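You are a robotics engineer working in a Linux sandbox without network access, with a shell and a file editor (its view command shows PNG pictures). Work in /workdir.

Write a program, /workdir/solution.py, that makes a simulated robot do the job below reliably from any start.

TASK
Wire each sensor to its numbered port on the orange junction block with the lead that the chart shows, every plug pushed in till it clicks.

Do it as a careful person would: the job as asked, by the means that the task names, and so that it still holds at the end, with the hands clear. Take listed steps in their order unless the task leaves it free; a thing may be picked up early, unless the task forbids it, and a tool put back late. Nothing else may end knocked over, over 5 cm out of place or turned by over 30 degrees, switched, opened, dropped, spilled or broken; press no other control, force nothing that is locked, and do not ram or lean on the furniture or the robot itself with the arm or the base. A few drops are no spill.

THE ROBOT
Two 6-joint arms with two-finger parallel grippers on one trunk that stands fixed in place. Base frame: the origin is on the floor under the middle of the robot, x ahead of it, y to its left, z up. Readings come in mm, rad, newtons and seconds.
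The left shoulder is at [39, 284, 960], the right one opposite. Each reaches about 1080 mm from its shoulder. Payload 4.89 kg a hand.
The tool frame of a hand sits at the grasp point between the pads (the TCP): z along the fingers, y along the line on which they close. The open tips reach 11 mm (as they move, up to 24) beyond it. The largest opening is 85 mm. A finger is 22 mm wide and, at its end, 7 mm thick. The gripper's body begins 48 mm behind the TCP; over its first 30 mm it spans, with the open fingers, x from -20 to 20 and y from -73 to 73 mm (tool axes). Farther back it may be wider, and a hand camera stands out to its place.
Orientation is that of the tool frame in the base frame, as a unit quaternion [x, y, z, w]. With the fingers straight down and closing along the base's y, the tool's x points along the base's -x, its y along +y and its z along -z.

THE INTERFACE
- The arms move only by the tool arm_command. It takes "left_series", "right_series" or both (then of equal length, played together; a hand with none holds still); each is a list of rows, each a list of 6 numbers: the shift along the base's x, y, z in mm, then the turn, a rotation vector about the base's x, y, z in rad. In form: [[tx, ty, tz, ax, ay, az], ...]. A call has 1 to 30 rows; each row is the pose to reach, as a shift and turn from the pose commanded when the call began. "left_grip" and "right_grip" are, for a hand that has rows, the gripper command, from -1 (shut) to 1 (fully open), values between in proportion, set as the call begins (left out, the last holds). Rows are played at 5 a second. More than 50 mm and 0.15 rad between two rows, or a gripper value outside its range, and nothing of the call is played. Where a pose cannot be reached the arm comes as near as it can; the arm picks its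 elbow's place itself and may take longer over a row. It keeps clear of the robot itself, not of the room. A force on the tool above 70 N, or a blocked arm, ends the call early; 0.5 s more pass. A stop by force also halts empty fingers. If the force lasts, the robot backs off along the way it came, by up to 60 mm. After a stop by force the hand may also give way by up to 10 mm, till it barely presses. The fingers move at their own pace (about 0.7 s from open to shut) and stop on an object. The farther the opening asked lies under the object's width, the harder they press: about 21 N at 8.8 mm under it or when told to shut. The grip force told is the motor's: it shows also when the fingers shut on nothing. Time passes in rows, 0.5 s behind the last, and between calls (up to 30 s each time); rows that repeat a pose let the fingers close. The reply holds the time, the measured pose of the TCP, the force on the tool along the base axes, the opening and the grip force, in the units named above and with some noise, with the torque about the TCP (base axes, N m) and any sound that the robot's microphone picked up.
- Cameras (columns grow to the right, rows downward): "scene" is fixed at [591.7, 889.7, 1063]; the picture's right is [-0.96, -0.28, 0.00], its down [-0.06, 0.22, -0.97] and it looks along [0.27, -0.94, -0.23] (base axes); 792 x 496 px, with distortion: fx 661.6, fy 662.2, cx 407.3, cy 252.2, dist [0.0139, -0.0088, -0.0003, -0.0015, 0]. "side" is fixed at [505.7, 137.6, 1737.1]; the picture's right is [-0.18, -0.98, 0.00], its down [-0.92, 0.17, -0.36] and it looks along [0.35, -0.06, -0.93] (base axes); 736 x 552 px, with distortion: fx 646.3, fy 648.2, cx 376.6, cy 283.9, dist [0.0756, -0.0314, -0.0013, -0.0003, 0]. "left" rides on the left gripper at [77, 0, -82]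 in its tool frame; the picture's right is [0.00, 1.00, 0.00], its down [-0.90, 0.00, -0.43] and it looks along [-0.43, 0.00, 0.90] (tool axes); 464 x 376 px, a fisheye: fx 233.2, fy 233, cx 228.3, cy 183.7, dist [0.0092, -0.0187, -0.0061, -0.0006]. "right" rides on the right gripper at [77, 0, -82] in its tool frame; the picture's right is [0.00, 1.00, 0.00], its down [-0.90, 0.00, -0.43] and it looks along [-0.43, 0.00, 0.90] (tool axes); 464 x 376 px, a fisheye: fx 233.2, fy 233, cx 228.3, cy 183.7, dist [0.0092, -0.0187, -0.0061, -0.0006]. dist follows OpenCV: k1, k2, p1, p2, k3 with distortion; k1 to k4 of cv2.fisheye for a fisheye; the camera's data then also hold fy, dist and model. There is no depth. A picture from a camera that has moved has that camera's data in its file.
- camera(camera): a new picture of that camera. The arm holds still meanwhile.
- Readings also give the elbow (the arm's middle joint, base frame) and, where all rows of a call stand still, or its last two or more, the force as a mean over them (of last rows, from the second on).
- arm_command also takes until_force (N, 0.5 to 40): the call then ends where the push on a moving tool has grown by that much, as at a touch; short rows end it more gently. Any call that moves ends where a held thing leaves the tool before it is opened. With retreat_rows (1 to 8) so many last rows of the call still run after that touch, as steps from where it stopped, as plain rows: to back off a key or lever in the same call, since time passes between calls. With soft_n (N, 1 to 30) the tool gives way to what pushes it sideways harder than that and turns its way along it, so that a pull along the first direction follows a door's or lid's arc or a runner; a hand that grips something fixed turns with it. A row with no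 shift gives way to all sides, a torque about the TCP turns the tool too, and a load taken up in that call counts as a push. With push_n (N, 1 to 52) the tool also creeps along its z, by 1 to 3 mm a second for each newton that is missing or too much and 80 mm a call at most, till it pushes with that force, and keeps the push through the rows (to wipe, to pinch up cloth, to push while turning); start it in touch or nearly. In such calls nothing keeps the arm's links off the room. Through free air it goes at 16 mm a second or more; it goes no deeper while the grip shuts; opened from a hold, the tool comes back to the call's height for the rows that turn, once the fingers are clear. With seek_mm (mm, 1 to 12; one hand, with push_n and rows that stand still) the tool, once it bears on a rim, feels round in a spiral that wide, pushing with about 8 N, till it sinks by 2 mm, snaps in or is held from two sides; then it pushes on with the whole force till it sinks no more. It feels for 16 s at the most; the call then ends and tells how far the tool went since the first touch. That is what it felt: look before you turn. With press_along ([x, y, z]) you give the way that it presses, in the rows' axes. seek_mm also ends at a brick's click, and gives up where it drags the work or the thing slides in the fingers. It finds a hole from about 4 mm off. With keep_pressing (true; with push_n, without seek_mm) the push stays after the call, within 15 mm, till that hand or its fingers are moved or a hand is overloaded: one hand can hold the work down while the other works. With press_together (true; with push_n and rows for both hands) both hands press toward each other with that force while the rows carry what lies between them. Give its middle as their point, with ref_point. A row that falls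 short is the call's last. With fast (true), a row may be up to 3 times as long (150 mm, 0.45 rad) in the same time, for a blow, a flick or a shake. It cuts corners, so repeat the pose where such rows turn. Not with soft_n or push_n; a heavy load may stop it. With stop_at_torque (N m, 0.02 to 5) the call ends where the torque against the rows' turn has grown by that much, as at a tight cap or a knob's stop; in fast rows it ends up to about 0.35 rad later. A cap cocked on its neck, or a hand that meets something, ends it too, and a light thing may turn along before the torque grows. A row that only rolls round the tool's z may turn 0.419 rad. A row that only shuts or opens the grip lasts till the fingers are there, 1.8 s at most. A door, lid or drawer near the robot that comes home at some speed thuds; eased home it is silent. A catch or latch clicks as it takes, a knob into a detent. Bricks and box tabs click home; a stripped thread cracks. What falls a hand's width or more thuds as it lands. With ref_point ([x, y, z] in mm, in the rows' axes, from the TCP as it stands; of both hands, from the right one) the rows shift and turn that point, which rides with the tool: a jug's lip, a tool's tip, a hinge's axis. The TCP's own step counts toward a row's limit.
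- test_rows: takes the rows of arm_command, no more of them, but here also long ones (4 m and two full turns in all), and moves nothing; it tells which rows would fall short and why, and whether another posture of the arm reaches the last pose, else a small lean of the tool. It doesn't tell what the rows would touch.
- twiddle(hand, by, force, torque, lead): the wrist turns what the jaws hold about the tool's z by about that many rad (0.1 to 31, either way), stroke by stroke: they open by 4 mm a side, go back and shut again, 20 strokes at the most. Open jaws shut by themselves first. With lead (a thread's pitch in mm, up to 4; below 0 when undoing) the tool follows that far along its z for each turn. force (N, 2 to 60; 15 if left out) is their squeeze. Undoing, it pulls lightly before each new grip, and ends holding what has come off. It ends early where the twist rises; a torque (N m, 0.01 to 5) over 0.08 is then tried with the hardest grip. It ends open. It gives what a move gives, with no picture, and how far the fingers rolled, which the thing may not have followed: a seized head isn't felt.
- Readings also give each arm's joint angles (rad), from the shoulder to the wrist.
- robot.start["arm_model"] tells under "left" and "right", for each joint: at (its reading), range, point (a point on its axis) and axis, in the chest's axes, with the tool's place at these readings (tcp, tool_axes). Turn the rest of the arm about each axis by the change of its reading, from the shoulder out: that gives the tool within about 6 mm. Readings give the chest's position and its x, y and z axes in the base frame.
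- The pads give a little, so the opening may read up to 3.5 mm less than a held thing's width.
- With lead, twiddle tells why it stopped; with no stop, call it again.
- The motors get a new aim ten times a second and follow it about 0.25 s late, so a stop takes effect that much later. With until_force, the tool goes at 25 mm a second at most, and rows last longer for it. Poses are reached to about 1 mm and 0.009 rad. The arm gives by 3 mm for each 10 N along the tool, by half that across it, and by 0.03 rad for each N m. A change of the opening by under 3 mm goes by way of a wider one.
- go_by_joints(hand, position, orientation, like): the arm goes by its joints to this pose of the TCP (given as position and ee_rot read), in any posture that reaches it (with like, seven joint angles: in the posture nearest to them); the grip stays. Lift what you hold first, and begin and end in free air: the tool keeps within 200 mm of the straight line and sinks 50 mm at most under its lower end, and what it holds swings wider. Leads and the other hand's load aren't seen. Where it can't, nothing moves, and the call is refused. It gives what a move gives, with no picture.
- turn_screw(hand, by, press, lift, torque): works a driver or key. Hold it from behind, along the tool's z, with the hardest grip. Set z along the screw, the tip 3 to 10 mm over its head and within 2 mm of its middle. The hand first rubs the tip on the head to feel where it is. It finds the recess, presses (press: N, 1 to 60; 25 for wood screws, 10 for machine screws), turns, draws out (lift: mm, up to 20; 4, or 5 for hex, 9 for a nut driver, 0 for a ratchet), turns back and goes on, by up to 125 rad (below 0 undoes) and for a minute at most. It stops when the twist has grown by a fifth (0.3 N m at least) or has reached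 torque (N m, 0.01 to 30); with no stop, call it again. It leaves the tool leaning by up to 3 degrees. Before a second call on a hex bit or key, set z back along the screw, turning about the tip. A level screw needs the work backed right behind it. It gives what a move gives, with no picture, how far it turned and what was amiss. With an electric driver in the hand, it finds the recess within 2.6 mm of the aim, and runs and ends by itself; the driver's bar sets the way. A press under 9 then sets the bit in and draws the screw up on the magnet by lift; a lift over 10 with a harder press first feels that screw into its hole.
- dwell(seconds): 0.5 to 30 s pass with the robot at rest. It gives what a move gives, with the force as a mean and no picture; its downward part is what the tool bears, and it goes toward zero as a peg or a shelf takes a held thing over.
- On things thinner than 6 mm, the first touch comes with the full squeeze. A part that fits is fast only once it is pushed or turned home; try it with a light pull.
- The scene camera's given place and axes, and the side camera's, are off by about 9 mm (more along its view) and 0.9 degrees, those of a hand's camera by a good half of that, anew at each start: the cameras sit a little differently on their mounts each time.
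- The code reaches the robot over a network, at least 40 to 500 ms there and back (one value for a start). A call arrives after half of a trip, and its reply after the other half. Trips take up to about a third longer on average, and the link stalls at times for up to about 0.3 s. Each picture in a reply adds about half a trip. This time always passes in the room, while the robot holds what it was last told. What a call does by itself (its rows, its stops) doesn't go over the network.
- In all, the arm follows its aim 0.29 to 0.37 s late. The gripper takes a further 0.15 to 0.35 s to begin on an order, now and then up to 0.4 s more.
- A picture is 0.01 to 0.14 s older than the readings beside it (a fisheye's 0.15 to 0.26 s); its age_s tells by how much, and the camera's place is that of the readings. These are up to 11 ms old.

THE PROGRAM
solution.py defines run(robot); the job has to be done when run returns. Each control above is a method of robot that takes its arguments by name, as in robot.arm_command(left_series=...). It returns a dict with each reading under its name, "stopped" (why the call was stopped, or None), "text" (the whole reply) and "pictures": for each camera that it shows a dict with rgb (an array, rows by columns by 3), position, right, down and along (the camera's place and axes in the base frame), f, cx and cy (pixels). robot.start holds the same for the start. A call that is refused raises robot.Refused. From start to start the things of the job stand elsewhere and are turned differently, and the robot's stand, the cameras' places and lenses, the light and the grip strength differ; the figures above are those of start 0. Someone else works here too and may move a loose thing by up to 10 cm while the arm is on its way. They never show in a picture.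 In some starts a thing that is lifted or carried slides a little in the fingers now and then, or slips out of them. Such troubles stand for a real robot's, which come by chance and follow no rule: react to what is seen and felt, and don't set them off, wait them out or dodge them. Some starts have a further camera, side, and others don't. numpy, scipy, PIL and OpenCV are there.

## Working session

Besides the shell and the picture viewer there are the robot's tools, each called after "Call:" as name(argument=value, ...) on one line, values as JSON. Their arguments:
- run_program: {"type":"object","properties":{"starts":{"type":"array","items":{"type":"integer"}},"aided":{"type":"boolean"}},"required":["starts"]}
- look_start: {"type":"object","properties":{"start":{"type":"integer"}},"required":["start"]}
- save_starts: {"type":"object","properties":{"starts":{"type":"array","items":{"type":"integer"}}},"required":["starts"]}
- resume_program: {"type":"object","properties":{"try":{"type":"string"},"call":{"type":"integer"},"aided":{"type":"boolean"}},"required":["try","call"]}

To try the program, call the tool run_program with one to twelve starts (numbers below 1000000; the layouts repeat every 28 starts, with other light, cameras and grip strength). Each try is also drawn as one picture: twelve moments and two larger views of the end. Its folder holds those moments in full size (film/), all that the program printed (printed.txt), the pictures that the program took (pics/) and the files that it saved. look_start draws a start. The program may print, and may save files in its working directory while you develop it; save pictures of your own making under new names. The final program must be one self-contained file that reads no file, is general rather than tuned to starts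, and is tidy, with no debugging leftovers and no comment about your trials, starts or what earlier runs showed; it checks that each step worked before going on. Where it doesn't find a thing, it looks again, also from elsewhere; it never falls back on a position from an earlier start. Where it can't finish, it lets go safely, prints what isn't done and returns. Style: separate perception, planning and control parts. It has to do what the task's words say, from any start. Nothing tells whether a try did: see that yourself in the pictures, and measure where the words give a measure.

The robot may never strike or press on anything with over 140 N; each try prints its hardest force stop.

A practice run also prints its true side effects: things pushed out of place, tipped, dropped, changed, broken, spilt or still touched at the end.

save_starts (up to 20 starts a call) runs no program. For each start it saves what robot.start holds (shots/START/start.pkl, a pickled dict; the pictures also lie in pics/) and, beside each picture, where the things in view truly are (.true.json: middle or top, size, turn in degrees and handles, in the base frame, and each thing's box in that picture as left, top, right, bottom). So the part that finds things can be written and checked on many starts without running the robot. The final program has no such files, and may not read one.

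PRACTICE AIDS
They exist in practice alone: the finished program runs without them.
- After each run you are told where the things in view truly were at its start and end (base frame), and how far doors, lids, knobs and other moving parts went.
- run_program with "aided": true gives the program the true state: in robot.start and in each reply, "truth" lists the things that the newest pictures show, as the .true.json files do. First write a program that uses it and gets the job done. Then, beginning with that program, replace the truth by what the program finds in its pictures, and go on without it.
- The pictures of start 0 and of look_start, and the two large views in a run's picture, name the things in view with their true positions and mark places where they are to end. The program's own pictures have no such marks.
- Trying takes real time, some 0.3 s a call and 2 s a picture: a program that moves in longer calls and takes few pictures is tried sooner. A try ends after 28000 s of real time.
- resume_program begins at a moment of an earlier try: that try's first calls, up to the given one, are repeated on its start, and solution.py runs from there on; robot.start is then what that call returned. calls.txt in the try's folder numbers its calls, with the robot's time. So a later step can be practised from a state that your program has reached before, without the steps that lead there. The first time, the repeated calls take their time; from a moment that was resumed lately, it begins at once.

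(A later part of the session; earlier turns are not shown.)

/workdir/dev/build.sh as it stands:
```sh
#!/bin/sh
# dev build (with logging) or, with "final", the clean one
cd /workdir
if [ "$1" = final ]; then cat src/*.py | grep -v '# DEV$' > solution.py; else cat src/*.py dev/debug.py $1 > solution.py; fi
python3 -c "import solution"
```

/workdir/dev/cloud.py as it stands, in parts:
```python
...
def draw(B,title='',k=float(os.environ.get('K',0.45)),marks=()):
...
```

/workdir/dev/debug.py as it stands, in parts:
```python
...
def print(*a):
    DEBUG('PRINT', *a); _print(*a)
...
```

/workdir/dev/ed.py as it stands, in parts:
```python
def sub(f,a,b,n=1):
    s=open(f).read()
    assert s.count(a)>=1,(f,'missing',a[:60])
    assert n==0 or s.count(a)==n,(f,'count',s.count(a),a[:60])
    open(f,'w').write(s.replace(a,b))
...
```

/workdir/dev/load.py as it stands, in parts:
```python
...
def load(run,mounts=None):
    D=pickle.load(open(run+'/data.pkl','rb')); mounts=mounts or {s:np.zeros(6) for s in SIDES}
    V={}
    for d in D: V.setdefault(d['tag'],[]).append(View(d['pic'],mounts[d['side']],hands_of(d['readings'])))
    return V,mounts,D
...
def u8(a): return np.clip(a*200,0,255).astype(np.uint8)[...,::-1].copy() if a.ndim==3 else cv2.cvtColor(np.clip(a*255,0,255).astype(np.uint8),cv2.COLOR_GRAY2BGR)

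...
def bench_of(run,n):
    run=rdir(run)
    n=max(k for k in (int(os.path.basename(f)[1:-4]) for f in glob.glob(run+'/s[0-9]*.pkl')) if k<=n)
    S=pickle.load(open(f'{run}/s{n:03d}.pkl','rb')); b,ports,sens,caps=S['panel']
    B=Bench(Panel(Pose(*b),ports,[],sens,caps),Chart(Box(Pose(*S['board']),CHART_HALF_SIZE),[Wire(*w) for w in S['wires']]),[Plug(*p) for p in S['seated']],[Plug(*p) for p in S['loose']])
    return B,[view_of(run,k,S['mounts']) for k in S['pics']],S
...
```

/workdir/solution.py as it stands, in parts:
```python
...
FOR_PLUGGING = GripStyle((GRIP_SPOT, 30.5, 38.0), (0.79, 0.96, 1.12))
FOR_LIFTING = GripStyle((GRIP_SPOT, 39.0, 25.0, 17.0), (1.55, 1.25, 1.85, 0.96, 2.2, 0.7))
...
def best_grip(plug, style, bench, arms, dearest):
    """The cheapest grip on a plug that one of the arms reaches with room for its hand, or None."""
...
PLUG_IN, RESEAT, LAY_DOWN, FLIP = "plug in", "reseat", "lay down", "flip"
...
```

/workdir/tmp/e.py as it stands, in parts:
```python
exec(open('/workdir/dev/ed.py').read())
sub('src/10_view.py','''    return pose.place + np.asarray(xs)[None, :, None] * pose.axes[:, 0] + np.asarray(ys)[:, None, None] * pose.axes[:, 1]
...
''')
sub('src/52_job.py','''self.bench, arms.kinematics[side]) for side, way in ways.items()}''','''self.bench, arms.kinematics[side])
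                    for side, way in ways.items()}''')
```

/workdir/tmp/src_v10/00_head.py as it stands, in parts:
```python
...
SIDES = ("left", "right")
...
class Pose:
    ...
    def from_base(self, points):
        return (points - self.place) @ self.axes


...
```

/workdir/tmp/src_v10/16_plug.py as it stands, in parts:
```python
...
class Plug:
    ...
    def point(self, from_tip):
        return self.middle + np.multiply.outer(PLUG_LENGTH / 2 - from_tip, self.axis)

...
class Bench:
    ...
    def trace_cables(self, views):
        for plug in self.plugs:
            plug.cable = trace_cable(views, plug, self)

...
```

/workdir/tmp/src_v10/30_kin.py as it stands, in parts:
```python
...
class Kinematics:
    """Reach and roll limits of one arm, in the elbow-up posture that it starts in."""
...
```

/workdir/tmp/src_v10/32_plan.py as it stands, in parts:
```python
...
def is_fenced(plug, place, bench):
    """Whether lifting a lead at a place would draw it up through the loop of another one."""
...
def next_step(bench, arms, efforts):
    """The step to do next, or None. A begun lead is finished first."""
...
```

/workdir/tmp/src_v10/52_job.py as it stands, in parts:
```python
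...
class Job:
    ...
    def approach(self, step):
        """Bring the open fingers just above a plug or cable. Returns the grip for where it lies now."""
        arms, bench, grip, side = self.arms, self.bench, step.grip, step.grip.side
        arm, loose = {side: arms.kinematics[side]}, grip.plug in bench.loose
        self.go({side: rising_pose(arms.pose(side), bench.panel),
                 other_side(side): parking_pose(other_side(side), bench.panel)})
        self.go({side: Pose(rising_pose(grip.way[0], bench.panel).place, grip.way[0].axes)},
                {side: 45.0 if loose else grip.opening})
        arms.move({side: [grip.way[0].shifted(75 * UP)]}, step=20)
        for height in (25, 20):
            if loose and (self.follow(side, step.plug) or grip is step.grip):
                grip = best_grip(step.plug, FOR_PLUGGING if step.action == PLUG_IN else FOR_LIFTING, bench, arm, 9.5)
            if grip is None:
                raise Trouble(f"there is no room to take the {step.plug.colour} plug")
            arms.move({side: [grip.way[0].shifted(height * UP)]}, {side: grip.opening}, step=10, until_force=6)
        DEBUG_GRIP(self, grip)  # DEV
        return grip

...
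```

Call:
run_program(starts=[84019,84020,84022,84023,476024,476015,476025,476021,728018,728000,728026,728017])

```text
start 84019: the program ran to its end; ended at 1988 s after 661 calls; force stops 0; side effects: none; picture: runs/031_start84019/film.png
truly, at the start (base frame, mm): yellow lead middle [979.0, 327.0, 743.0]; yellow plug middle [947.0, 185.0, 747.0], turned 174.0 degrees; yellow plug middle [992.0, 182.0, 747.0], turned 174.0 degrees; green lead middle [875.0, -352.0, 743.0]; green plug middle [854.0, -208.0, 747.0], turned 176.0 degrees; green plug middle [900.0, -209.0, 747.0], turned 178.0 degrees; black lead middle [898.0, 382.0, 743.0]; black plug middle [856.0, 243.0, 747.0], turned 170.0 degrees; black plug middle [900.0, 237.0, 747.0], turned 170.0 degrees; blue lead middle [846.0, 11.0, 743.0]; blue plug middle [848.0, 156.0, 747.0], turned 168.0 degrees; blue plug middle [892.0, 149.0, 747.0], turned 168.0 degrees; purple lead middle [866.0, -151.0, 743.0]; purple plug middle [903.0, -11.0, 747.0], turned 155.0 degrees; purple plug middle [944.0, -29.0, 747.0], turned 155.0 degrees
truly, at the end (base frame, mm): yellow lead middle [834.0, 192.0, 856.0]; yellow plug middle [750.0, 270.0, 797.0], turned 179.0 degrees; yellow plug middle [750.0, 90.0, 797.0], turned -134.0 degrees; green lead middle [829.0, 94.0, 816.0]; green plug middle [750.0, 10.0, 797.0], turned 45.0 degrees; green plug middle [750.0, 205.0, 797.0], turned -1.0 degrees; black lead middle [824.0, -10.0, 852.0]; black plug middle [751.0, 130.0, 797.0], turned 136.0 degrees; black plug middle [750.0, -145.0, 797.0], turned 180.0 degrees; blue lead middle [675.0, -178.0, 828.0]; blue plug middle [749.0, -210.0, 797.0], turned 0.0 degrees; blue plug middle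 [750.0, -70.0, 797.0], turned -90.0 degrees; purple lead middle [808.0, -119.0, 851.0]; purple plug middle [750.0, -275.0, 797.0], turned 15.0 degrees; purple plug middle [751.0, 50.0, 797.0], turned -60.0 degrees
Every sensor is wired.

start 84020: the program ran to its end; ended at 2026 s after 626 calls; force stops 0; side effects: none; picture: runs/031_start84020/film.png
truly, at the start (base frame, mm): yellow lead middle [1005.0, 356.0, 743.0]; yellow plug middle [965.0, 217.0, 747.0], turned 171.0 degrees; yellow plug middle [1010.0, 211.0, 747.0], turned 171.0 degrees; green lead middle [926.0, -389.0, 743.0]; green plug middle [875.0, -253.0, 747.0], turned -170.0 degrees; green plug middle [920.0, -244.0, 747.0], turned -170.0 degrees; black lead middle [905.0, 357.0, 743.0]; black plug middle [883.0, 214.0, 747.0], turned 179.0 degrees; black plug middle [928.0, 214.0, 747.0], turned 179.0 degrees; blue lead middle [900.0, -33.0, 743.0]; blue plug middle [945.0, 106.0, 747.0], turned 145.0 degrees; blue plug middle [983.0, 82.0, 747.0], turned 146.0 degrees; purple lead middle [968.0, -310.0, 743.0]; purple plug middle [946.0, -163.0, 747.0], turned 162.0 degrees; purple plug middle [990.0, -176.0, 747.0], turned 162.0 degrees
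truly, at the end (base frame, mm): yellow lead middle [883.0, 194.0, 837.0]; yellow plug middle [800.0, 270.0, 797.0], turned -179.0 degrees; yellow plug middle [800.0, 90.0, 797.0], turned -129.0 degrees; green lead middle [884.0, 107.0, 841.0]; green plug middle [800.0, 10.0, 797.0], turned 46.0 degrees; green plug middle [800.0, 205.0, 797.0], turned 0.0 degrees; black lead middle [865.0, -9.0, 822.0]; black plug middle [800.0, 130.0, 797.0], turned 90.0 degrees; black plug middle [800.0, -145.0, 797.0], turned 180.0 degrees; blue lead middle [737.0, -187.0, 833.0]; blue plug middle [799.0, -210.0, 797.0], turned 0.0 degrees; blue plug middle [800.0, -71.0, 797.0], turned -127.0 degrees; purple lead middle [860.0, -114.0, 862.0]; purple plug middle [800.0, -275.0, 797.0], turned 7.0 degrees; purple plug middle [800.0, 50.0, 797.0], turned -5.0 degrees
Every sensor is wired.

start 84022: the program ran to its end; ended at 2213 s after 753 calls; force stops 0; side effects: none; picture: runs/031_start84022/film.png
truly, at the start (base frame, mm): yellow lead middle [917.0, 39.0, 750.0]; yellow plug middle [957.0, -99.0, 747.0], turned -154.0 degrees; yellow plug middle [997.0, -78.0, 747.0], turned -151.0 degrees; green lead middle [895.0, -482.0, 743.0]; green plug middle [876.0, -339.0, 747.0], turned 177.0 degrees; green plug middle [921.0, -340.0, 747.0], turned 177.0 degrees; black lead middle [1031.0, 142.0, 743.0]; black plug middle [961.0, 15.0, 747.0], turned 157.0 degrees; black plug middle [1003.0, 0.0, 747.0], turned 158.0 degrees; blue lead middle [878.0, -131.0, 743.0]; blue plug middle [867.0, 15.0, 747.0], turned 170.0 degrees; blue plug middle [911.0, 8.0, 747.0], turned 167.0 degrees; purple lead middle [970.0, -412.0, 743.0]; purple plug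 middle [944.0, -269.0, 747.0], turned 179.0 degrees; purple plug middle [989.0, -268.0, 747.0], turned 179.0 degrees
truly, at the end (base frame, mm): yellow lead middle [724.0, 95.0, 807.0]; yellow plug middle [800.0, 170.0, 797.0], turned -180.0 degrees; yellow plug middle [800.0, -10.0, 797.0], turned -136.0 degrees; green lead middle [882.0, 9.0, 842.0]; green plug middle [800.0, -90.0, 797.0], turned 89.0 degrees; green plug middle [801.0, 105.0, 797.0], turned 0.0 degrees; black lead middle [800.0, -104.0, 835.0]; black plug middle [800.0, 30.0, 797.0], turned 180.0 degrees; black plug middle [800.0, -245.0, 797.0], turned -120.0 degrees; blue lead middle [726.0, -258.0, 801.0]; blue plug middle [799.0, -310.0, 797.0], turned 2.0 degrees; blue plug middle [800.0, -170.0, 797.0], turned -46.0 degrees; purple lead middle [858.0, -220.0, 857.0]; purple plug middle [800.0, -375.0, 797.0], turned 0.0 degrees; purple plug middle [800.0, -50.0, 797.0], turned -45.0 degrees; wiring chart middle [1164.0, -137.0, 873.0], turned -94.0 degrees
Trying again: the lead has slipped out of the right hand.
Every sensor is wired.

start 84023: the program ran to its end; ended at 2150 s after 657 calls; force stops 0; side effects: none; picture: runs/031_start84023/film.png
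truly, at the start (base frame, mm): yellow lead middle [952.0, 310.0, 745.0]; yellow plug middle [948.0, 164.0, 747.0], turned -11.0 degrees; yellow plug middle [995.0, 182.0, 748.0], turned -63.0 degrees; green lead middle [904.0, -323.0, 743.0]; green plug middle [829.0, -199.0, 747.0], turned -157.0 degrees; green plug middle [870.0, -182.0, 747.0], turned -163.0 degrees; black lead middle [829.0, 340.0, 743.0]; black plug middle [815.0, 196.0, 747.0], turned 179.0 degrees; black plug middle [853.0, 198.0, 747.0], turned -175.0 degrees; blue lead middle [885.0, -43.0, 743.0]; blue plug middle [843.0, 85.0, 747.0], turned -156.0 degrees; blue plug middle [883.0, 104.0, 747.0], turned -157.0 degrees; purple lead middle [862.0, -188.0, 748.0]; purple plug middle [925.0, -60.0, 747.0], turned 143.0 degrees; purple plug middle [963.0, -85.0, 747.0], turned 142.0 degrees
truly, at the end (base frame, mm): yellow lead middle [825.0, 201.0, 851.0]; yellow plug middle [750.0, 270.0, 797.0], turned 1.0 degrees; yellow plug middle [750.0, 90.0, 797.0], turned -90.0 degrees; green lead middle [832.0, 108.0, 837.0]; green plug middle [750.0, 10.0, 797.0], turned 53.0 degrees; green plug middle [750.0, 205.0, 797.0], turned 0.0 degrees; black lead middle [819.0, -13.0, 838.0]; black plug middle [750.0, 130.0, 797.0], turned 91.0 degrees; black plug middle [750.0, -145.0, 796.0], turned 166.0 degrees; blue lead middle [683.0, -176.0, 811.0]; blue plug middle [750.0, -210.0, 797.0], turned 1.0 degrees; blue plug middle [750.0, -70.0, 797.0], turned -45.0 degrees; purple lead middle [813.0, -123.0, 842.0]; purple plug middle [750.0, -275.0, 797.0], turned 1.0 degrees; purple plug middle [750.0, 50.0, 797.0], turned -45.0 degrees
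Every sensor is wired.

start 476024: the program ran to its end; ended at 2343 s after 729 calls; force stops 0; side effects: none; picture: runs/031_start476024/film.png
truly, at the start (base frame, mm): yellow lead middle [965.0, 275.0, 743.0]; yellow plug middle [943.0, 132.0, 747.0], turned 178.0 degrees; yellow plug middle [988.0, 132.0, 747.0], turned 178.0 degrees; green lead middle [834.0, -319.0, 743.0]; green plug middle [844.0, -174.0, 747.0], turned 144.0 degrees; green plug middle [888.0, -184.0, 747.0], turned 165.0 degrees; black lead middle [807.0, 431.0, 743.0]; black plug middle [841.0, 290.0, 747.0], turned -159.0 degrees; black plug middle [883.0, 307.0, 747.0], turned -159.0 degrees; blue lead middle [844.0, -58.0, 743.0]; blue plug middle [838.0, 83.0, 747.0], turned 163.0 degrees; blue plug middle [881.0, 71.0, 747.0], turned 163.0 degrees; purple lead middle [994.0, -236.0, 743.0]; purple plug middle [960.0, -96.0, 747.0], turned -177.0 degrees; purple plug middle [1005.0, -92.0, 747.0], turned -177.0 degrees
truly, at the end (base frame, mm): yellow lead middle [832.0, 239.0, 838.0]; yellow plug middle [750.0, 320.0, 797.0], turned 179.0 degrees; yellow plug middle [750.0, 140.0, 797.0], turned -127.0 degrees; green lead middle [833.0, 158.0, 843.0]; green plug middle [750.0, 60.0, 797.0], turned 45.0 degrees; green plug middle [750.0, 255.0, 797.0], turned 1.0 degrees; black lead middle [818.0, 40.0, 835.0]; black plug middle [750.0, 181.0, 797.0], turned 90.0 degrees; black plug middle [749.0, -95.0, 797.0], turned 173.0 degrees; blue lead middle [682.0, -131.0, 836.0]; blue plug middle [749.0, -160.0, 797.0], turned 0.0 degrees; blue plug middle [750.0, -20.0, 797.0], turned -136.0 degrees; purple lead middle [813.0, -72.0, 846.0]; purple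 plug middle [750.0, -225.0, 797.0], turned 0.0 degrees; purple plug middle [750.0, 100.0, 797.0], turned -37.0 degrees; wiring chart middle [1147.0, -23.0, 873.0], turned -96.0 degrees
Trying again: the lead has slipped out of the right hand.
Every sensor is wired.

start 476015: the program ran to its end; ended at 2302 s after 767 calls; force stops 0; side effects: none; picture: runs/031_start476015/film.png
truly, at the start (base frame, mm): yellow lead middle [903.0, 380.0, 744.0]; yellow plug middle [915.0, 239.0, 747.0], turned -165.0 degrees; yellow plug middle [959.0, 242.0, 747.0], turned -168.0 degrees; green lead middle [892.0, -277.0, 743.0]; green plug middle [823.0, -149.0, 747.0], turned -164.0 degrees; green plug middle [867.0, -135.0, 747.0], turned 116.0 degrees; black lead middle [842.0, 389.0, 744.0]; black plug middle [819.0, 239.0, 747.0], turned 176.0 degrees; black plug middle [849.0, 256.0, 747.0], turned 173.0 degrees; blue lead middle [856.0, -56.0, 744.0]; blue plug middle [842.0, 63.0, 747.0], turned 174.0 degrees; blue plug middle [887.0, 59.0, 747.0], turned 174.0 degrees; purple lead middle [932.0, -288.0, 745.0]; purple plug middle [923.0, -142.0, 747.0], turned -176.0 degrees; purple plug middle [976.0, -149.0, 747.0], turned 169.0 degrees
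truly, at the end (base frame, mm): yellow lead middle [833.0, 243.0, 843.0]; yellow plug middle [750.0, 320.0, 797.0], turned 179.0 degrees; yellow plug middle [750.0, 140.0, 797.0], turned -127.0 degrees; green lead middle [833.0, 158.0, 846.0]; green plug middle [750.0, 60.0, 797.0], turned 47.0 degrees; green plug middle [750.0, 255.0, 797.0], turned 0.0 degrees; black lead middle [818.0, 31.0, 826.0]; black plug middle [750.0, 180.0, 797.0], turned 134.0 degrees; black plug middle [750.0, -95.0, 798.0], turned 176.0 degrees; blue lead middle [670.0, -110.0, 855.0]; blue plug middle [750.0, -160.0, 797.0], turned 0.0 degrees; blue plug middle [749.0, -20.0, 797.0], turned 0.0 degrees; purple lead middle [798.0, -73.0, 874.0]; purple plug middle [750.0, -225.0, 797.0], turned -159.0 degrees; purple plug middle [751.0, 100.0, 797.0], turned -90.0 degrees; wiring chart middle [1130.0, -30.0, 873.0], turned -98.0 degrees
Trying again: the right hand was held up.
Every sensor is wired.

start 476025: the program ran to its end; ended at 2555 s after 792 calls; force stops 0; side effects: none; picture: runs/031_start476025/film.png
truly, at the start (base frame, mm): yellow lead middle [1020.0, 263.0, 743.0]; yellow plug middle [994.0, 126.0, 747.0], turned -179.0 degrees; yellow plug middle [1038.0, 115.0, 747.0], turned 178.0 degrees; green lead middle [877.0, -313.0, 744.0]; green plug middle [874.0, -167.0, 747.0], turned 168.0 degrees; green plug middle [909.0, -173.0, 748.0], turned -96.0 degrees; black lead middle [973.0, 398.0, 743.0]; black plug middle [907.0, 270.0, 747.0], turned 155.0 degrees; black plug middle [922.0, 266.0, 747.0], turned 153.0 degrees; blue lead middle [956.0, -100.0, 744.0]; blue plug middle [884.0, 25.0, 747.0], turned -162.0 degrees;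 blue plug middle [927.0, 42.0, 747.0], turned -161.0 degrees; purple lead middle [952.0, -223.0, 743.0]; purple plug middle [1018.0, -94.0, 747.0], turned 142.0 degrees; purple plug middle [1055.0, -121.0, 747.0], turned 143.0 degrees
truly, at the end (base frame, mm): yellow lead middle [884.0, 240.0, 842.0]; yellow plug middle [800.0, 320.0, 797.0], turned 179.0 degrees; yellow plug middle [800.0, 140.0, 797.0], turned -135.0 degrees; green lead middle [883.0, 160.0, 847.0]; green plug middle [800.0, 60.0, 797.0], turned 46.0 degrees; green plug middle [801.0, 255.0, 797.0], turned -1.0 degrees; black lead middle [873.0, 42.0, 849.0]; black plug middle [800.0, 180.0, 797.0], turned 135.0 degrees; black plug middle [800.0, -95.0, 797.0], turned 178.0 degrees; blue lead middle [733.0, -133.0, 828.0]; blue plug middle [799.0, -161.0, 797.0], turned -1.0 degrees; blue plug middle [800.0, -20.0, 797.0], turned -45.0 degrees; purple lead middle [861.0, -70.0, 845.0]; purple plug middle [800.0, -225.0, 797.0], turned 15.0 degrees; purple plug middle [800.0, 100.0, 797.0], turned -47.0 degrees
Every sensor is wired.

start 476021: the program ran to its end; ended at 3474 s after 1122 calls; force stops 0; side effects: none; picture: runs/031_start476021/film.png
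truly, at the start (base frame, mm): yellow lead middle [956.0, 152.0, 743.0]; yellow plug middle [910.0, 14.0, 747.0], turned 169.0 degrees; yellow plug middle [955.0, 7.0, 747.0], turned 169.0 degrees; green lead middle [855.0, -434.0, 744.0]; green plug middle [821.0, -289.0, 747.0], turned -176.0 degrees; green plug middle [864.0, -294.0, 747.0], turned 115.0 degrees; black lead middle [834.0, 283.0, 743.0]; black plug middle [809.0, 140.0, 747.0], turned 177.0 degrees; black plug middle [854.0, 139.0, 747.0], turned 177.0 degrees; blue lead middle [836.0, -186.0, 743.0]; blue plug middle [833.0, -70.0, 747.0], turned -166.0 degrees; blue plug middle [876.0, -58.0, 747.0], turned -165.0 degrees; purple lead middle [912.0, -446.0, 744.0]; purple plug middle [929.0, -305.0, 747.0], turned 165.0 degrees; purple plug middle [958.0, -309.0, 747.0], turned 168.0 degrees
truly, at the end (base frame, mm): yellow lead middle [824.0, 91.0, 805.0]; yellow plug middle [750.0, 170.0, 797.0], turned 180.0 degrees; yellow plug middle [750.0, -10.0, 797.0], turned -128.0 degrees; green lead middle [820.0, -18.0, 854.0]; green plug middle [750.0, -90.0, 797.0], turned -89.0 degrees; green plug middle [750.0, 104.0, 798.0], turned -2.0 degrees; black lead middle [805.0, -112.0, 804.0]; black plug middle [750.0, 30.0, 797.0], turned 86.0 degrees; black plug middle [750.0, -245.0, 797.0], turned 172.0 degrees; blue lead middle [683.0, -281.0, 833.0]; blue plug middle [750.0, -310.0, 797.0], turned 0.0 degrees; blue plug middle [750.0, -170.0, 797.0], turned -44.0 degrees; purple lead middle [736.0, -214.0, 863.0]; purple plug middle [750.0, -374.0, 797.0], turned 10.0 degrees; purple plug middle [750.0, -50.0, 797.0], turned -89.0 degrees; wiring chart middle [1101.0, -26.0, 873.0],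 turned -92.0 degrees
Trying again: there is no room to take the purple plug.
Trying again: there is no room to take the purple plug.
Trying again: there is no room to take the purple plug.
Trying again: there is no room to take the purple plug.
Trying again: the left hand was held up.
Trying again: the fingers stopped 0.0 mm apart at the purple lead.
Trying again: the fingers stopped 0.0 mm apart at the purple lead.
Every sensor is wired.

start 728018: the program ran to its end; ended at 2639 s after 795 calls; force stops 0; side effects: none; picture: runs/031_start728018/film.png
truly, at the start (base frame, mm): yellow lead middle [1054.0, 256.0, 743.0]; yellow plug middle [976.0, 134.0, 747.0], turned 150.0 degrees; yellow plug middle [1017.0, 116.0, 747.0], turned 155.0 degrees; green lead middle [922.0, -381.0, 743.0]; green plug middle [891.0, -245.0, 747.0], turned -178.0 degrees; green plug middle [922.0, -233.0, 747.0], turned 177.0 degrees; black lead middle [972.0, 168.0, 745.0]; black plug middle [963.0, 26.0, 747.0], turned 177.0 degrees; black plug middle [1008.0, 25.0, 747.0], turned 176.0 degrees; blue lead middle [893.0, -104.0, 743.0]; blue plug middle [876.0, 42.0, 747.0], turned 166.0 degrees; blue plug middle [920.0, 33.0, 747.0], turned 167.0 degrees; purple lead middle [917.0, -364.0, 745.0]; purple plug middle [988.0, -225.0, 747.0], turned 158.0 degrees; purple plug middle [1029.0, -287.0, 747.0], turned 147.0 degrees
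truly, at the end (base frame, mm): yellow lead middle [885.0, 141.0, 849.0]; yellow plug middle [800.0, 220.0, 797.0], turned 180.0 degrees; yellow plug middle [800.0, 40.0, 797.0], turned -127.0 degrees; green lead middle [884.0, 56.0, 865.0]; green plug middle [800.0, -40.0, 797.0], turned 45.0 degrees; green plug middle [800.0, 155.0, 797.0], turned 0.0 degrees; black lead middle [869.0, -48.0, 868.0]; black plug middle [800.0, 80.0, 797.0], turned -180.0 degrees; black plug middle [800.0, -195.0, 797.0], turned 173.0 degrees; blue lead middle [728.0, -226.0, 826.0]; blue plug middle [800.0, -260.0, 797.0], turned 0.0 degrees; blue plug middle [800.0, -120.0, 797.0], turned -45.0 degrees; purple lead middle [840.0, -175.0, 881.0]; purple plug middle [800.0, -325.0, 797.0], turned 180.0 degrees; purple plug middle [800.0, -1.0, 797.0], turned -90.0 degrees; wiring chart middle [1190.0, -141.0, 873.0], turned -102.0 degrees
Trying again: the fingers met something beside the green plug.
Trying again: the fingers stopped 0.0 mm apart at the green lead.
Trying again: the lead has slipped out of the right hand.
Every sensor is wired.

start 728000: the program ran to its end; ended at 1958 s after 627 calls; force stops 0; side effects: none; picture: runs/031_start728000/film.png
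truly, at the start (base frame, mm): yellow lead middle [986.0, 301.0, 743.0]; yellow plug middle [974.0, 156.0, 747.0], turned -178.0 degrees; yellow plug middle [1019.0, 160.0, 747.0], turned -177.0 degrees; green lead middle [868.0, -322.0, 743.0]; green plug middle [879.0, -177.0, 747.0], turned 165.0 degrees; green plug middle [923.0, -187.0, 747.0], turned 165.0 degrees; black lead middle [922.0, 400.0, 743.0]; black plug middle [913.0, 256.0, 747.0], turned -177.0 degrees; black plug middle [957.0, 260.0, 747.0], turned -176.0 degrees; blue lead middle [921.0, -10.0, 743.0]; blue plug middle [873.0, 127.0, 747.0], turned -172.0 degrees; blue plug middle [918.0, 135.0, 747.0], turned -172.0 degrees; purple lead middle [1012.0, -200.0, 743.0]; purple plug middle [974.0, -64.0, 747.0], turned -172.0 degrees; purple plug middle [1012.0, -54.0, 747.0], turned -168.0 degrees
truly, at the end (base frame, mm): yellow lead middle [885.0, 239.0, 841.0]; yellow plug middle [800.0, 320.0, 797.0], turned 180.0 degrees; yellow plug middle [800.0, 140.0, 796.0], turned -127.0 degrees; green lead middle [884.0, 157.0, 845.0]; green plug middle [800.0, 60.0, 797.0], turned 46.0 degrees; green plug middle [801.0, 255.0, 797.0], turned 0.0 degrees; black lead middle [864.0, 39.0, 813.0]; black plug middle [800.0, 180.0, 797.0], turned 91.0 degrees; black plug middle [800.0, -95.0, 797.0], turned -180.0 degrees; blue lead middle [725.0, -134.0, 828.0]; blue plug middle [799.0, -160.0, 797.0], turned 0.0 degrees; blue plug middle [800.0, -20.0, 797.0], turned -45.0 degrees; purple lead middle [858.0, -71.0, 854.0]; purple plug middle [800.0, -225.0, 797.0], turned 6.0 degrees; purple plug middle [800.0, 99.0, 797.0], turned -48.0 degrees; wiring chart middle [1183.0, -47.0, 873.0],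 turned -102.0 degrees
Every sensor is wired.

start 728026: the program ran to its end; ended at 1943 s after 623 calls; force stops 0; side effects: none; picture: runs/031_start728026/film.png
truly, at the start (base frame, mm): yellow lead middle [927.0, 297.0, 755.0]; yellow plug middle [911.0, 154.0, 747.0], turned 176.0 degrees; yellow plug middle [945.0, 156.0, 747.0], turned -171.0 degrees; green lead middle [925.0, -374.0, 743.0]; green plug middle [843.0, -254.0, 747.0], turned -157.0 degrees; green plug middle [884.0, -235.0, 747.0], turned -157.0 degrees; black lead middle [901.0, 336.0, 744.0]; black plug middle [825.0, 211.0, 747.0], turned 154.0 degrees; black plug middle [861.0, 200.0, 747.0], turned 156.0 degrees; blue lead middle [892.0, -97.0, 743.0]; blue plug middle [892.0, 38.0, 747.0], turned -175.0 degrees; blue plug middle [936.0, 43.0, 747.0], turned -175.0 degrees; purple lead middle [958.0, -241.0, 743.0]; purple plug middle [918.0, -102.0, 747.0], turned -175.0 degrees; purple plug middle [963.0, -96.0, 747.0], turned -175.0 degrees
truly, at the end (base frame, mm): yellow lead middle [835.0, 191.0, 844.0]; yellow plug middle [750.0, 270.0, 798.0], turned 180.0 degrees; yellow plug middle [750.0, 90.0, 796.0], turned -129.0 degrees; green lead middle [800.0, 95.0, 839.0]; green plug middle [750.0, 10.0, 796.0], turned -134.0 degrees; green plug middle [751.0, 205.0, 797.0], turned -1.0 degrees; black lead middle [827.0, -3.0, 845.0]; black plug middle [751.0, 130.0, 797.0], turned 135.0 degrees; black plug middle [750.0, -145.0, 797.0], turned -180.0 degrees; blue lead middle [830.0, -168.0, 830.0]; blue plug middle [750.0, -210.0, 797.0], turned 0.0 degrees; blue plug middle [750.0, -70.0, 797.0], turned -45.0 degrees; purple lead middle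 [809.0, -116.0, 861.0]; purple plug middle [750.0, -275.0, 797.0], turned 0.0 degrees; purple plug middle [750.0, 50.0, 797.0], turned -45.0 degrees; wiring chart middle [1111.0, 93.0, 873.0], turned -95.0 degrees
Every sensor is wired.

start 728017: the program ran to its end; ended at 1838 s after 630 calls; force stops 0; side effects: none; picture: runs/031_start728017/film.png
truly, at the start (base frame, mm): yellow lead middle [981.0, 133.0, 743.0]; yellow plug middle [965.0, -11.0, 747.0], turned -179.0 degrees; yellow plug middle [1010.0, -9.0, 747.0], turned -179.0 degrees; green lead middle [937.0, -372.0, 743.0]; green plug middle [891.0, -234.0, 747.0], turned 143.0 degrees; green plug middle [935.0, -227.0, 747.0], turned -172.0 degrees; black lead middle [924.0, 345.0, 743.0]; black plug middle [872.0, 210.0, 747.0], turned 166.0 degrees; black plug middle [916.0, 201.0, 747.0], turned 166.0 degrees; blue lead middle [879.0, -110.0, 743.0]; blue plug middle [879.0, 33.0, 747.0], turned 142.0 degrees; blue plug middle [915.0, 7.0, 747.0], turned 142.0 degrees; purple lead middle [1004.0, -285.0, 743.0]; purple plug middle [952.0, -149.0, 747.0], turned -170.0 degrees; purple plug middle [996.0, -140.0, 747.0], turned -170.0 degrees
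truly, at the end (base frame, mm): yellow lead middle [885.0, 140.0, 839.0]; yellow plug middle [800.0, 220.0, 797.0], turned 180.0 degrees; yellow plug middle [800.0, 40.0, 797.0], turned -135.0 degrees; green lead middle [883.0, 58.0, 847.0]; green plug middle [800.0, -40.0, 797.0], turned 46.0 degrees; green plug middle [800.0, 155.0, 797.0], turned 0.0 degrees; black lead middle [863.0, -60.0, 816.0]; black plug middle [800.0, 80.0, 797.0], turned 90.0 degrees; black plug middle [800.0, -195.0, 797.0], turned -180.0 degrees; blue lead middle [716.0, -201.0, 844.0]; blue plug middle [800.0, -260.0, 797.0], turned 5.0 degrees; blue plug middle [800.0, -120.0, 797.0], turned 0.0 degrees; purple lead middle [858.0, -168.0, 862.0]; purple plug middle [800.0, -325.0, 797.0], turned 0.0 degrees; purple plug middle [800.0, 0.0, 797.0], turned -45.0 degrees; wiring chart middle [1165.0, -163.0, 873.0], turned -86.0 degrees
Every sensor is wired.
```

```bash
cd /workdir && python3 dev/rebuild.py 031_start476021 | tail -n +7 | cut -c1-250
```

```text
30 8 seated 0 pur(235,178,0;74)0.68 pur(239,207,0;81)0.66 blu(1,83,0;106)0.75 blu(-11,126,0;105)0.75 bla(-210,59,0;-91)0.77 bla(-209,104,0;-91)0.74 gre(220,71,0;99)0.73 gre(225,114,0;94)0.72 yel(-84,160,0;-100)0.67 yel(-77,205,0;-99)0.66
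83 8 seated 1 pur(235,179,0;74)0.66 pur(239,207,0;81)0.65 blu(7,127,0;91)0.74 bla(-210,59,0;-90)0.73 bla(-210,104,0;-90)0.72 gre(219,71,0;99)0.75 gre(225,114,0;94)0.69 yel(-83,161,0;-99)0.66 yel(-76,205,0;-99)0.64
136 8 seated 2 pur(235,178,0;74)0.63 pur(239,206,0;83)0.49 bla(-210,59,0;-91)0.77 bla(-209,104,0;-91)0.75 gre(219,71,0;99)0.68 gre(223,130,0;86)0.65 yel(-84,160,0;-100)0.68 yel(-77,205,0;-99)0.66
176 8 seated 2 pur(235,178,0;74)0.67 pur(239,207,0;81)0.65 bla(-210,59,0;-90)0.77 bla(-210,104,0;-90)0.76 gre(219,71,0;99)0.75 gre(223,130,0;87)0.68 yel(-84,160,0;-99)0.68 yel(-77,205,0;-99)0.66
233 8 seated 3 pur(235,179,0;74)0.67 pur(239,207,0;81)0.64 bla(-150,64,0;98)0.70 gre(219,72,0;99)0.71 gre(223,131,0;86)0.67 yel(-84,161,0;-99)0.67 yel(-77,205,0;-99)0.67
283 8 seated 4 pur(235,178,0;74)0.66 pur(239,207,0;81)0.65 gre(219,71,0;99)0.73 gre(223,130,0;87)0.70 yel(-83,161,0;-100)0.66 yel(-77,205,0;-100)0.64
335 8 seated 5 pur(235,178,0;74)0.65 pur(239,206,0;81)0.64 gre(219,71,0;99)0.72 gre(223,130,0;86)0.70 yel(-57,216,0;-75)0.63
384 8 seated 6 pur(235,179,0;74)0.66 pur(239,207,0;80)0.64 gre(219,71,0;99)0.72 gre(223,131,0;86)0.69
443 8 seated 7 pur(92,131,0;-90)0.68 pur(-259,70,2;118)0.57 gre(117,66,0;-113)0.64
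488 8 seated 7 pur(89,116,0;-116)0.66 pur(-306,44,0;132)0.63 gre(-13,130,0;-64)0.69
539 8 seated 8 pur(121,99,0;-118)0.65 pur(-221,98,5;109)0.52
565 8 seated 8 pur(120,99,0;-118)0.66 pur(-222,99,5;109)0.50
597 8 seated 8 pur(112,69,0;-96)0.69 pur(-286,228,0;57)0.56
628 8 seated 8 pur(40,81,0;-97)0.69 pur(-273,200,0;42)0.53
676 8 seated 8 pur(98,86,0;-75)0.68 pur(-22,172,6;-42)0.50
737 8 seated 9 pur(-73,101,6;84)0.51
761 8 seated 9 pur(-73,101,6;84)0.52
785 8 seated 9 pur(-73,101,6;84)0.53
809 8 seated 9 pur(-73,101,6;84)0.52
863 8 seated 9 pur(-53,83,4;102)0.55
909 8 seated 9 pur(-53,82,4;100)0.54
947 8 seated 9 pur(290,157,0;76)0.71
983 8 seated 9 pur(271,159,0;77)0.68
1019 8 seated 9 pur(244,152,0;81)0.71
1056 8 seated 9 pur(334,191,0;35)0.63
1114 8 seated 10
```

```bash
cd /workdir && cat > tmp/t21.py <<'E'
exec(open('/workdir/dev/cloud.py').read().split("if __name__")[0])
def DEBUG_THERE(*a): pass
st=pickle.load(open('/workdir/shots/0/start.pkl','rb')); arms={s:Kinematics(s,st) for s in SIDES}
ims=[];d=[]
for k,n in ((0,539),(0,737),(1,761),(2,785),(3,809),(4,863),(0,909),(0,947),(1,983),(2,1019)):
    B,V,S=bench_of('031_start476021',n); B.trace_cables(V)
    E=defaultdict(Effort); E['purple'].failures=k; E['purple'].steps=k; E['green'].steps=2
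    s=next_step(B,arms,E); g=s.grip
    print(n,s.action,g.side,g.from_tip,round(g.cost,1),g.opening,len(g.way),B.panel.block.from_base(g.plug.point(g.from_tip)),'fenced',is_fenced(s.plug,s.plug.middle,B))
    if n in (737,909,947): d.append(draw(B,str(n),marks=[g.plug.point(g.from_tip)])); ims.append(cv2.resize(u8(V[4 if n<940 else 7].rgb),(495,401)))
cv2.imwrite('/workdir/tmp/a.png',np.vstack([np.hstack(d),np.hstack(ims)]))
E
python3 tmp/t21.py
```

```text
539 plug in left 30.5 4.7 20 3 [-217.98   98.96  -26.76] fenced False
737 lay down left 39.0 11.4 26 1 [-61.95 100.13 -22.44] fenced True
761 lay down left 39.0 11.3 26 1 [-62.59 100.19 -22.9 ] fenced True
785 lay down left 39.0 10.9 26 1 [-62.32 100.16 -22.85] fenced True
809 lay down left 39.0 11.1 26 1 [-62.21 100.31 -23.12] fenced True
863 lay down right 33.0 6.7 20 3 [-48.29  83.85 -27.24] fenced True
909 lay down right 33.0 5.5 20 3 [-47.8   82.64 -27.68] fenced True
947 plug in right 33.0 5.9 26 1 [295.18 156.05 -33.  ] fenced False
983 plug in right 33.0 5.0 26 1 [276.24 157.78 -33.  ] fenced False
1019 lay down right 33.0 0.0 26 1 [249.87 151.34 -33.  ] fenced False
```

View /workdir/tmp/a.png

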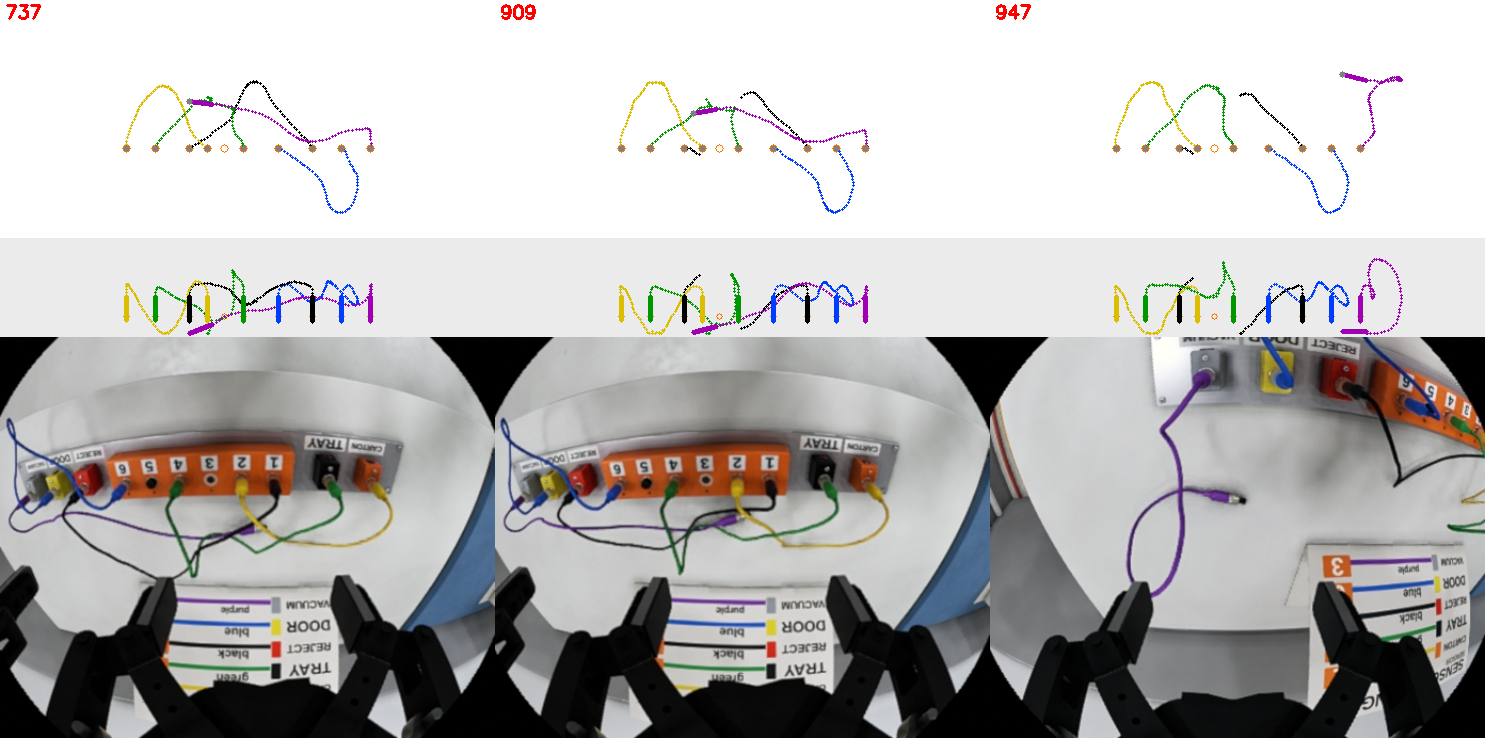

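```bash
cd /workdir && python3 - <<'E'
exec(open('dev/ed.py').read())
f='src/52_job.py'
sub(f,"""                grip = best_grip(step.plug, FOR_PLUGGING if step.action == PLUG_IN else FOR_LIFTING, bench, arm, 9.5)
""","""                style = FOR_PLUGGING if step.action == PLUG_IN else FOR_LIFTING
                grip = best_grip(step.plug, style, bench, arm, max(9.5, step.grip.cost + 2))
""")
E
cat dev/mk.py; python3 dev/mk.py 031_start476021 737 "job.efforts['green'].steps=2"; tail -25 solution.py | cut -c1-200
```

```text
# usage: mk.py RUN n 'code' : builds a solution.py that restores the bench of survey n and runs the code (for resume_program)
exec(open('/workdir/dev/load.py').read())
import base64
run,n,code=sys.argv[1],int(sys.argv[2]),sys.argv[3]
B,V,S=bench_of(run,n); B.trace_cables(V)
S['cables']=[p.cable for p in B.plugs]; S['rises']=[seat_rise(V,p) for p in B.seated]
open('/workdir/tmp/extra.py','w').write(f'''

def run(robot):
    import base64
    S = pickle.loads(base64.b64decode({base64.b64encode(pickle.dumps(S))!r})); b, ports, sens, caps = S['panel']
    job = Job(robot); DEBUG_START(job); arms = job.arms; job.mounts = S['mounts']
    B = job.bench = Bench(Panel(Pose(*b), ports, [], sens, caps), Chart(Box(Pose(*S['board']), CHART_HALF_SIZE), [Wire(*w) for w in S['wires']]), [Plug(*p) for p in S['seated']], [Plug(*p) for p in S['loose']])
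    for p, c in zip(B.plugs, S['cables']): p.cable = c
    for p, c in zip(B.seated, S['rises']): p.rise = c
    def seat(colour, x): B.seated.append(seated_plug(colour, min(B.panel.sockets, key=lambda s: abs(B.panel.block.from_base(s)[0] - x))))
    def steps(k):
        for _ in range(k):
            job.survey(); s = next_step(B, arms.kinematics, job.efforts)
            if s is None: return
            DEBUG_STEP(job, s); job.do(s)
    {code}
    DEBUG_LOOK(job)
''')
os.system('sh /workdir/dev/build.sh tmp/extra.py')
def DEBUG_THERE(p, shares):
    if len(shares) < 2 or 0.25 < np.mean(shares) < 0.85: DEBUG('THERE', p.colour, p.middle.round(), np.array(shares))
def DEBUG_HELD(job, side, held, seen):
    P = job.arms.pose(side)
    DEBUG(f"held {seen.likeness:.2f} dtip", P.axes @ (seen.tip - held.tip), f"dang {np.degrees(angle_between(held.axis, seen.axis)):.1f}", 'prior', _err(held.to_base(P)), 'seen', _err(seen.to_base(P))
    pickle.dump(dict(mounts=job.mounts, pics=_S['pics'][-2:], side=side, held=(held.colour, held.middle, held.axis)), open(f"h{_S['calls']:03d}.pkl", 'wb'))
def DEBUG_LOOK(job): [job.view(s) for s in SIDES]
def DEBUG_END(job): DEBUG('real', round(_time.time() - _S['t0']), 'cpu', round(_time.process_time()))


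def run(robot):
    import base64
    S = pickle.loads(base64.b64decode(b'gASViSsAAAAAAAB9lCiMBm1vdW50c5R9lCiMBGxlZnSUjBZudW1weS5fY29yZS5tdWx0aWFycmF5lIwMX3JlY29uc3RydWN0lJOUjAVudW1weZSMB25kYXJyYXmUk5RLAIWUQwFilIeUUpQoSwFLBoWUaAeMBWR0
    job = Job(robot); DEBUG_START(job); arms = job.arms; job.mounts = S['mounts']
    B = job.bench = Bench(Panel(Pose(*b), ports, [], sens, caps), Chart(Box(Pose(*S['board']), CHART_HALF_SIZE), [Wire(*w) for w in S['wires']]), [Plug(*p) for p in S['seated']], [Plug(*p) for p in S[
    for p, c in zip(B.plugs, S['cables']): p.cable = c
    for p, c in zip(B.seated, S['rises']): p.rise = c
    def seat(colour, x): B.seated.append(seated_plug(colour, min(B.panel.sockets, key=lambda s: abs(B.panel.block.from_base(s)[0] - x))))
    def steps(k):
        for _ in range(k):
            job.survey(); s = next_step(B, arms.kinematics, job.efforts)
            if s is None: return
            DEBUG_STEP(job, s); job.do(s)
    job.efforts['green'].steps=2
    DEBUG_LOOK(job)
```

```bash
cd /workdir && python3 dev/mk.py 031_start476021 737 "steps(12); job.stand_back(); print(job.unfinished())"; tail -2 solution.py
```

```text
    steps(12); job.stand_back(); print(job.unfinished())
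    DEBUG_LOOK(job)
```

Call:
resume_program(try="031_start476021", call=737, aided=true)

```text
start 476021: the program ran to its end; ended at 2688 s after 164 calls; force stops 0; side effects: none; picture: runs/032_start476021/film.png
truly, at the start (base frame, mm): yellow lead middle [956.0, 152.0, 743.0]; yellow plug middle [910.0, 14.0, 747.0], turned 169.0 degrees; yellow plug middle [955.0, 7.0, 747.0], turned 169.0 degrees; green lead middle [855.0, -434.0, 744.0]; green plug middle [821.0, -289.0, 747.0], turned -176.0 degrees; green plug middle [864.0, -294.0, 747.0], turned 115.0 degrees; black lead middle [834.0, 283.0, 743.0]; black plug middle [809.0, 140.0, 747.0], turned 177.0 degrees; black plug middle [854.0, 139.0, 747.0], turned 177.0 degrees; blue lead middle [836.0, -186.0, 743.0]; blue plug middle [833.0, -70.0, 747.0], turned -166.0 degrees; blue plug middle [876.0, -58.0, 747.0], turned -165.0 degrees; purple lead middle [912.0, -446.0, 744.0]; purple plug middle [929.0, -305.0, 747.0], turned 165.0 degrees; purple plug middle [958.0, -309.0, 747.0], turned 168.0 degrees
truly, at the end (base frame, mm): yellow lead middle [829.0, 88.0, 821.0]; yellow plug middle [750.0, 170.0, 797.0], turned 180.0 degrees; yellow plug middle [750.0, -10.0, 797.0], turned -128.0 degrees; green lead middle [822.0, -9.0, 858.0]; green plug middle [750.0, -90.0, 797.0], turned -89.0 degrees; green plug middle [751.0, 104.0, 798.0], turned -2.0 degrees; black lead middle [818.0, -117.0, 829.0]; black plug middle [750.0, 30.0, 797.0], turned 92.0 degrees; black plug middle [750.0, -245.0, 797.0], turned 172.0 degrees; blue lead middle [684.0, -281.0, 832.0]; blue plug middle [750.0, -310.0, 797.0], turned 0.0 degrees; blue plug middle [750.0, -170.0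, 797.0], turned -44.0 degrees; purple lead middle [753.0, -230.0, 840.0]; purple plug middle [750.0, -375.0, 797.0], turned 10.0 degrees; purple plug middle [749.0, -50.0, 797.0], turned 135.0 degrees; wiring chart middle [1101.0, -26.0, 873.0], turned -92.0 degrees
Trying again: the left hand was held up.
[]
```

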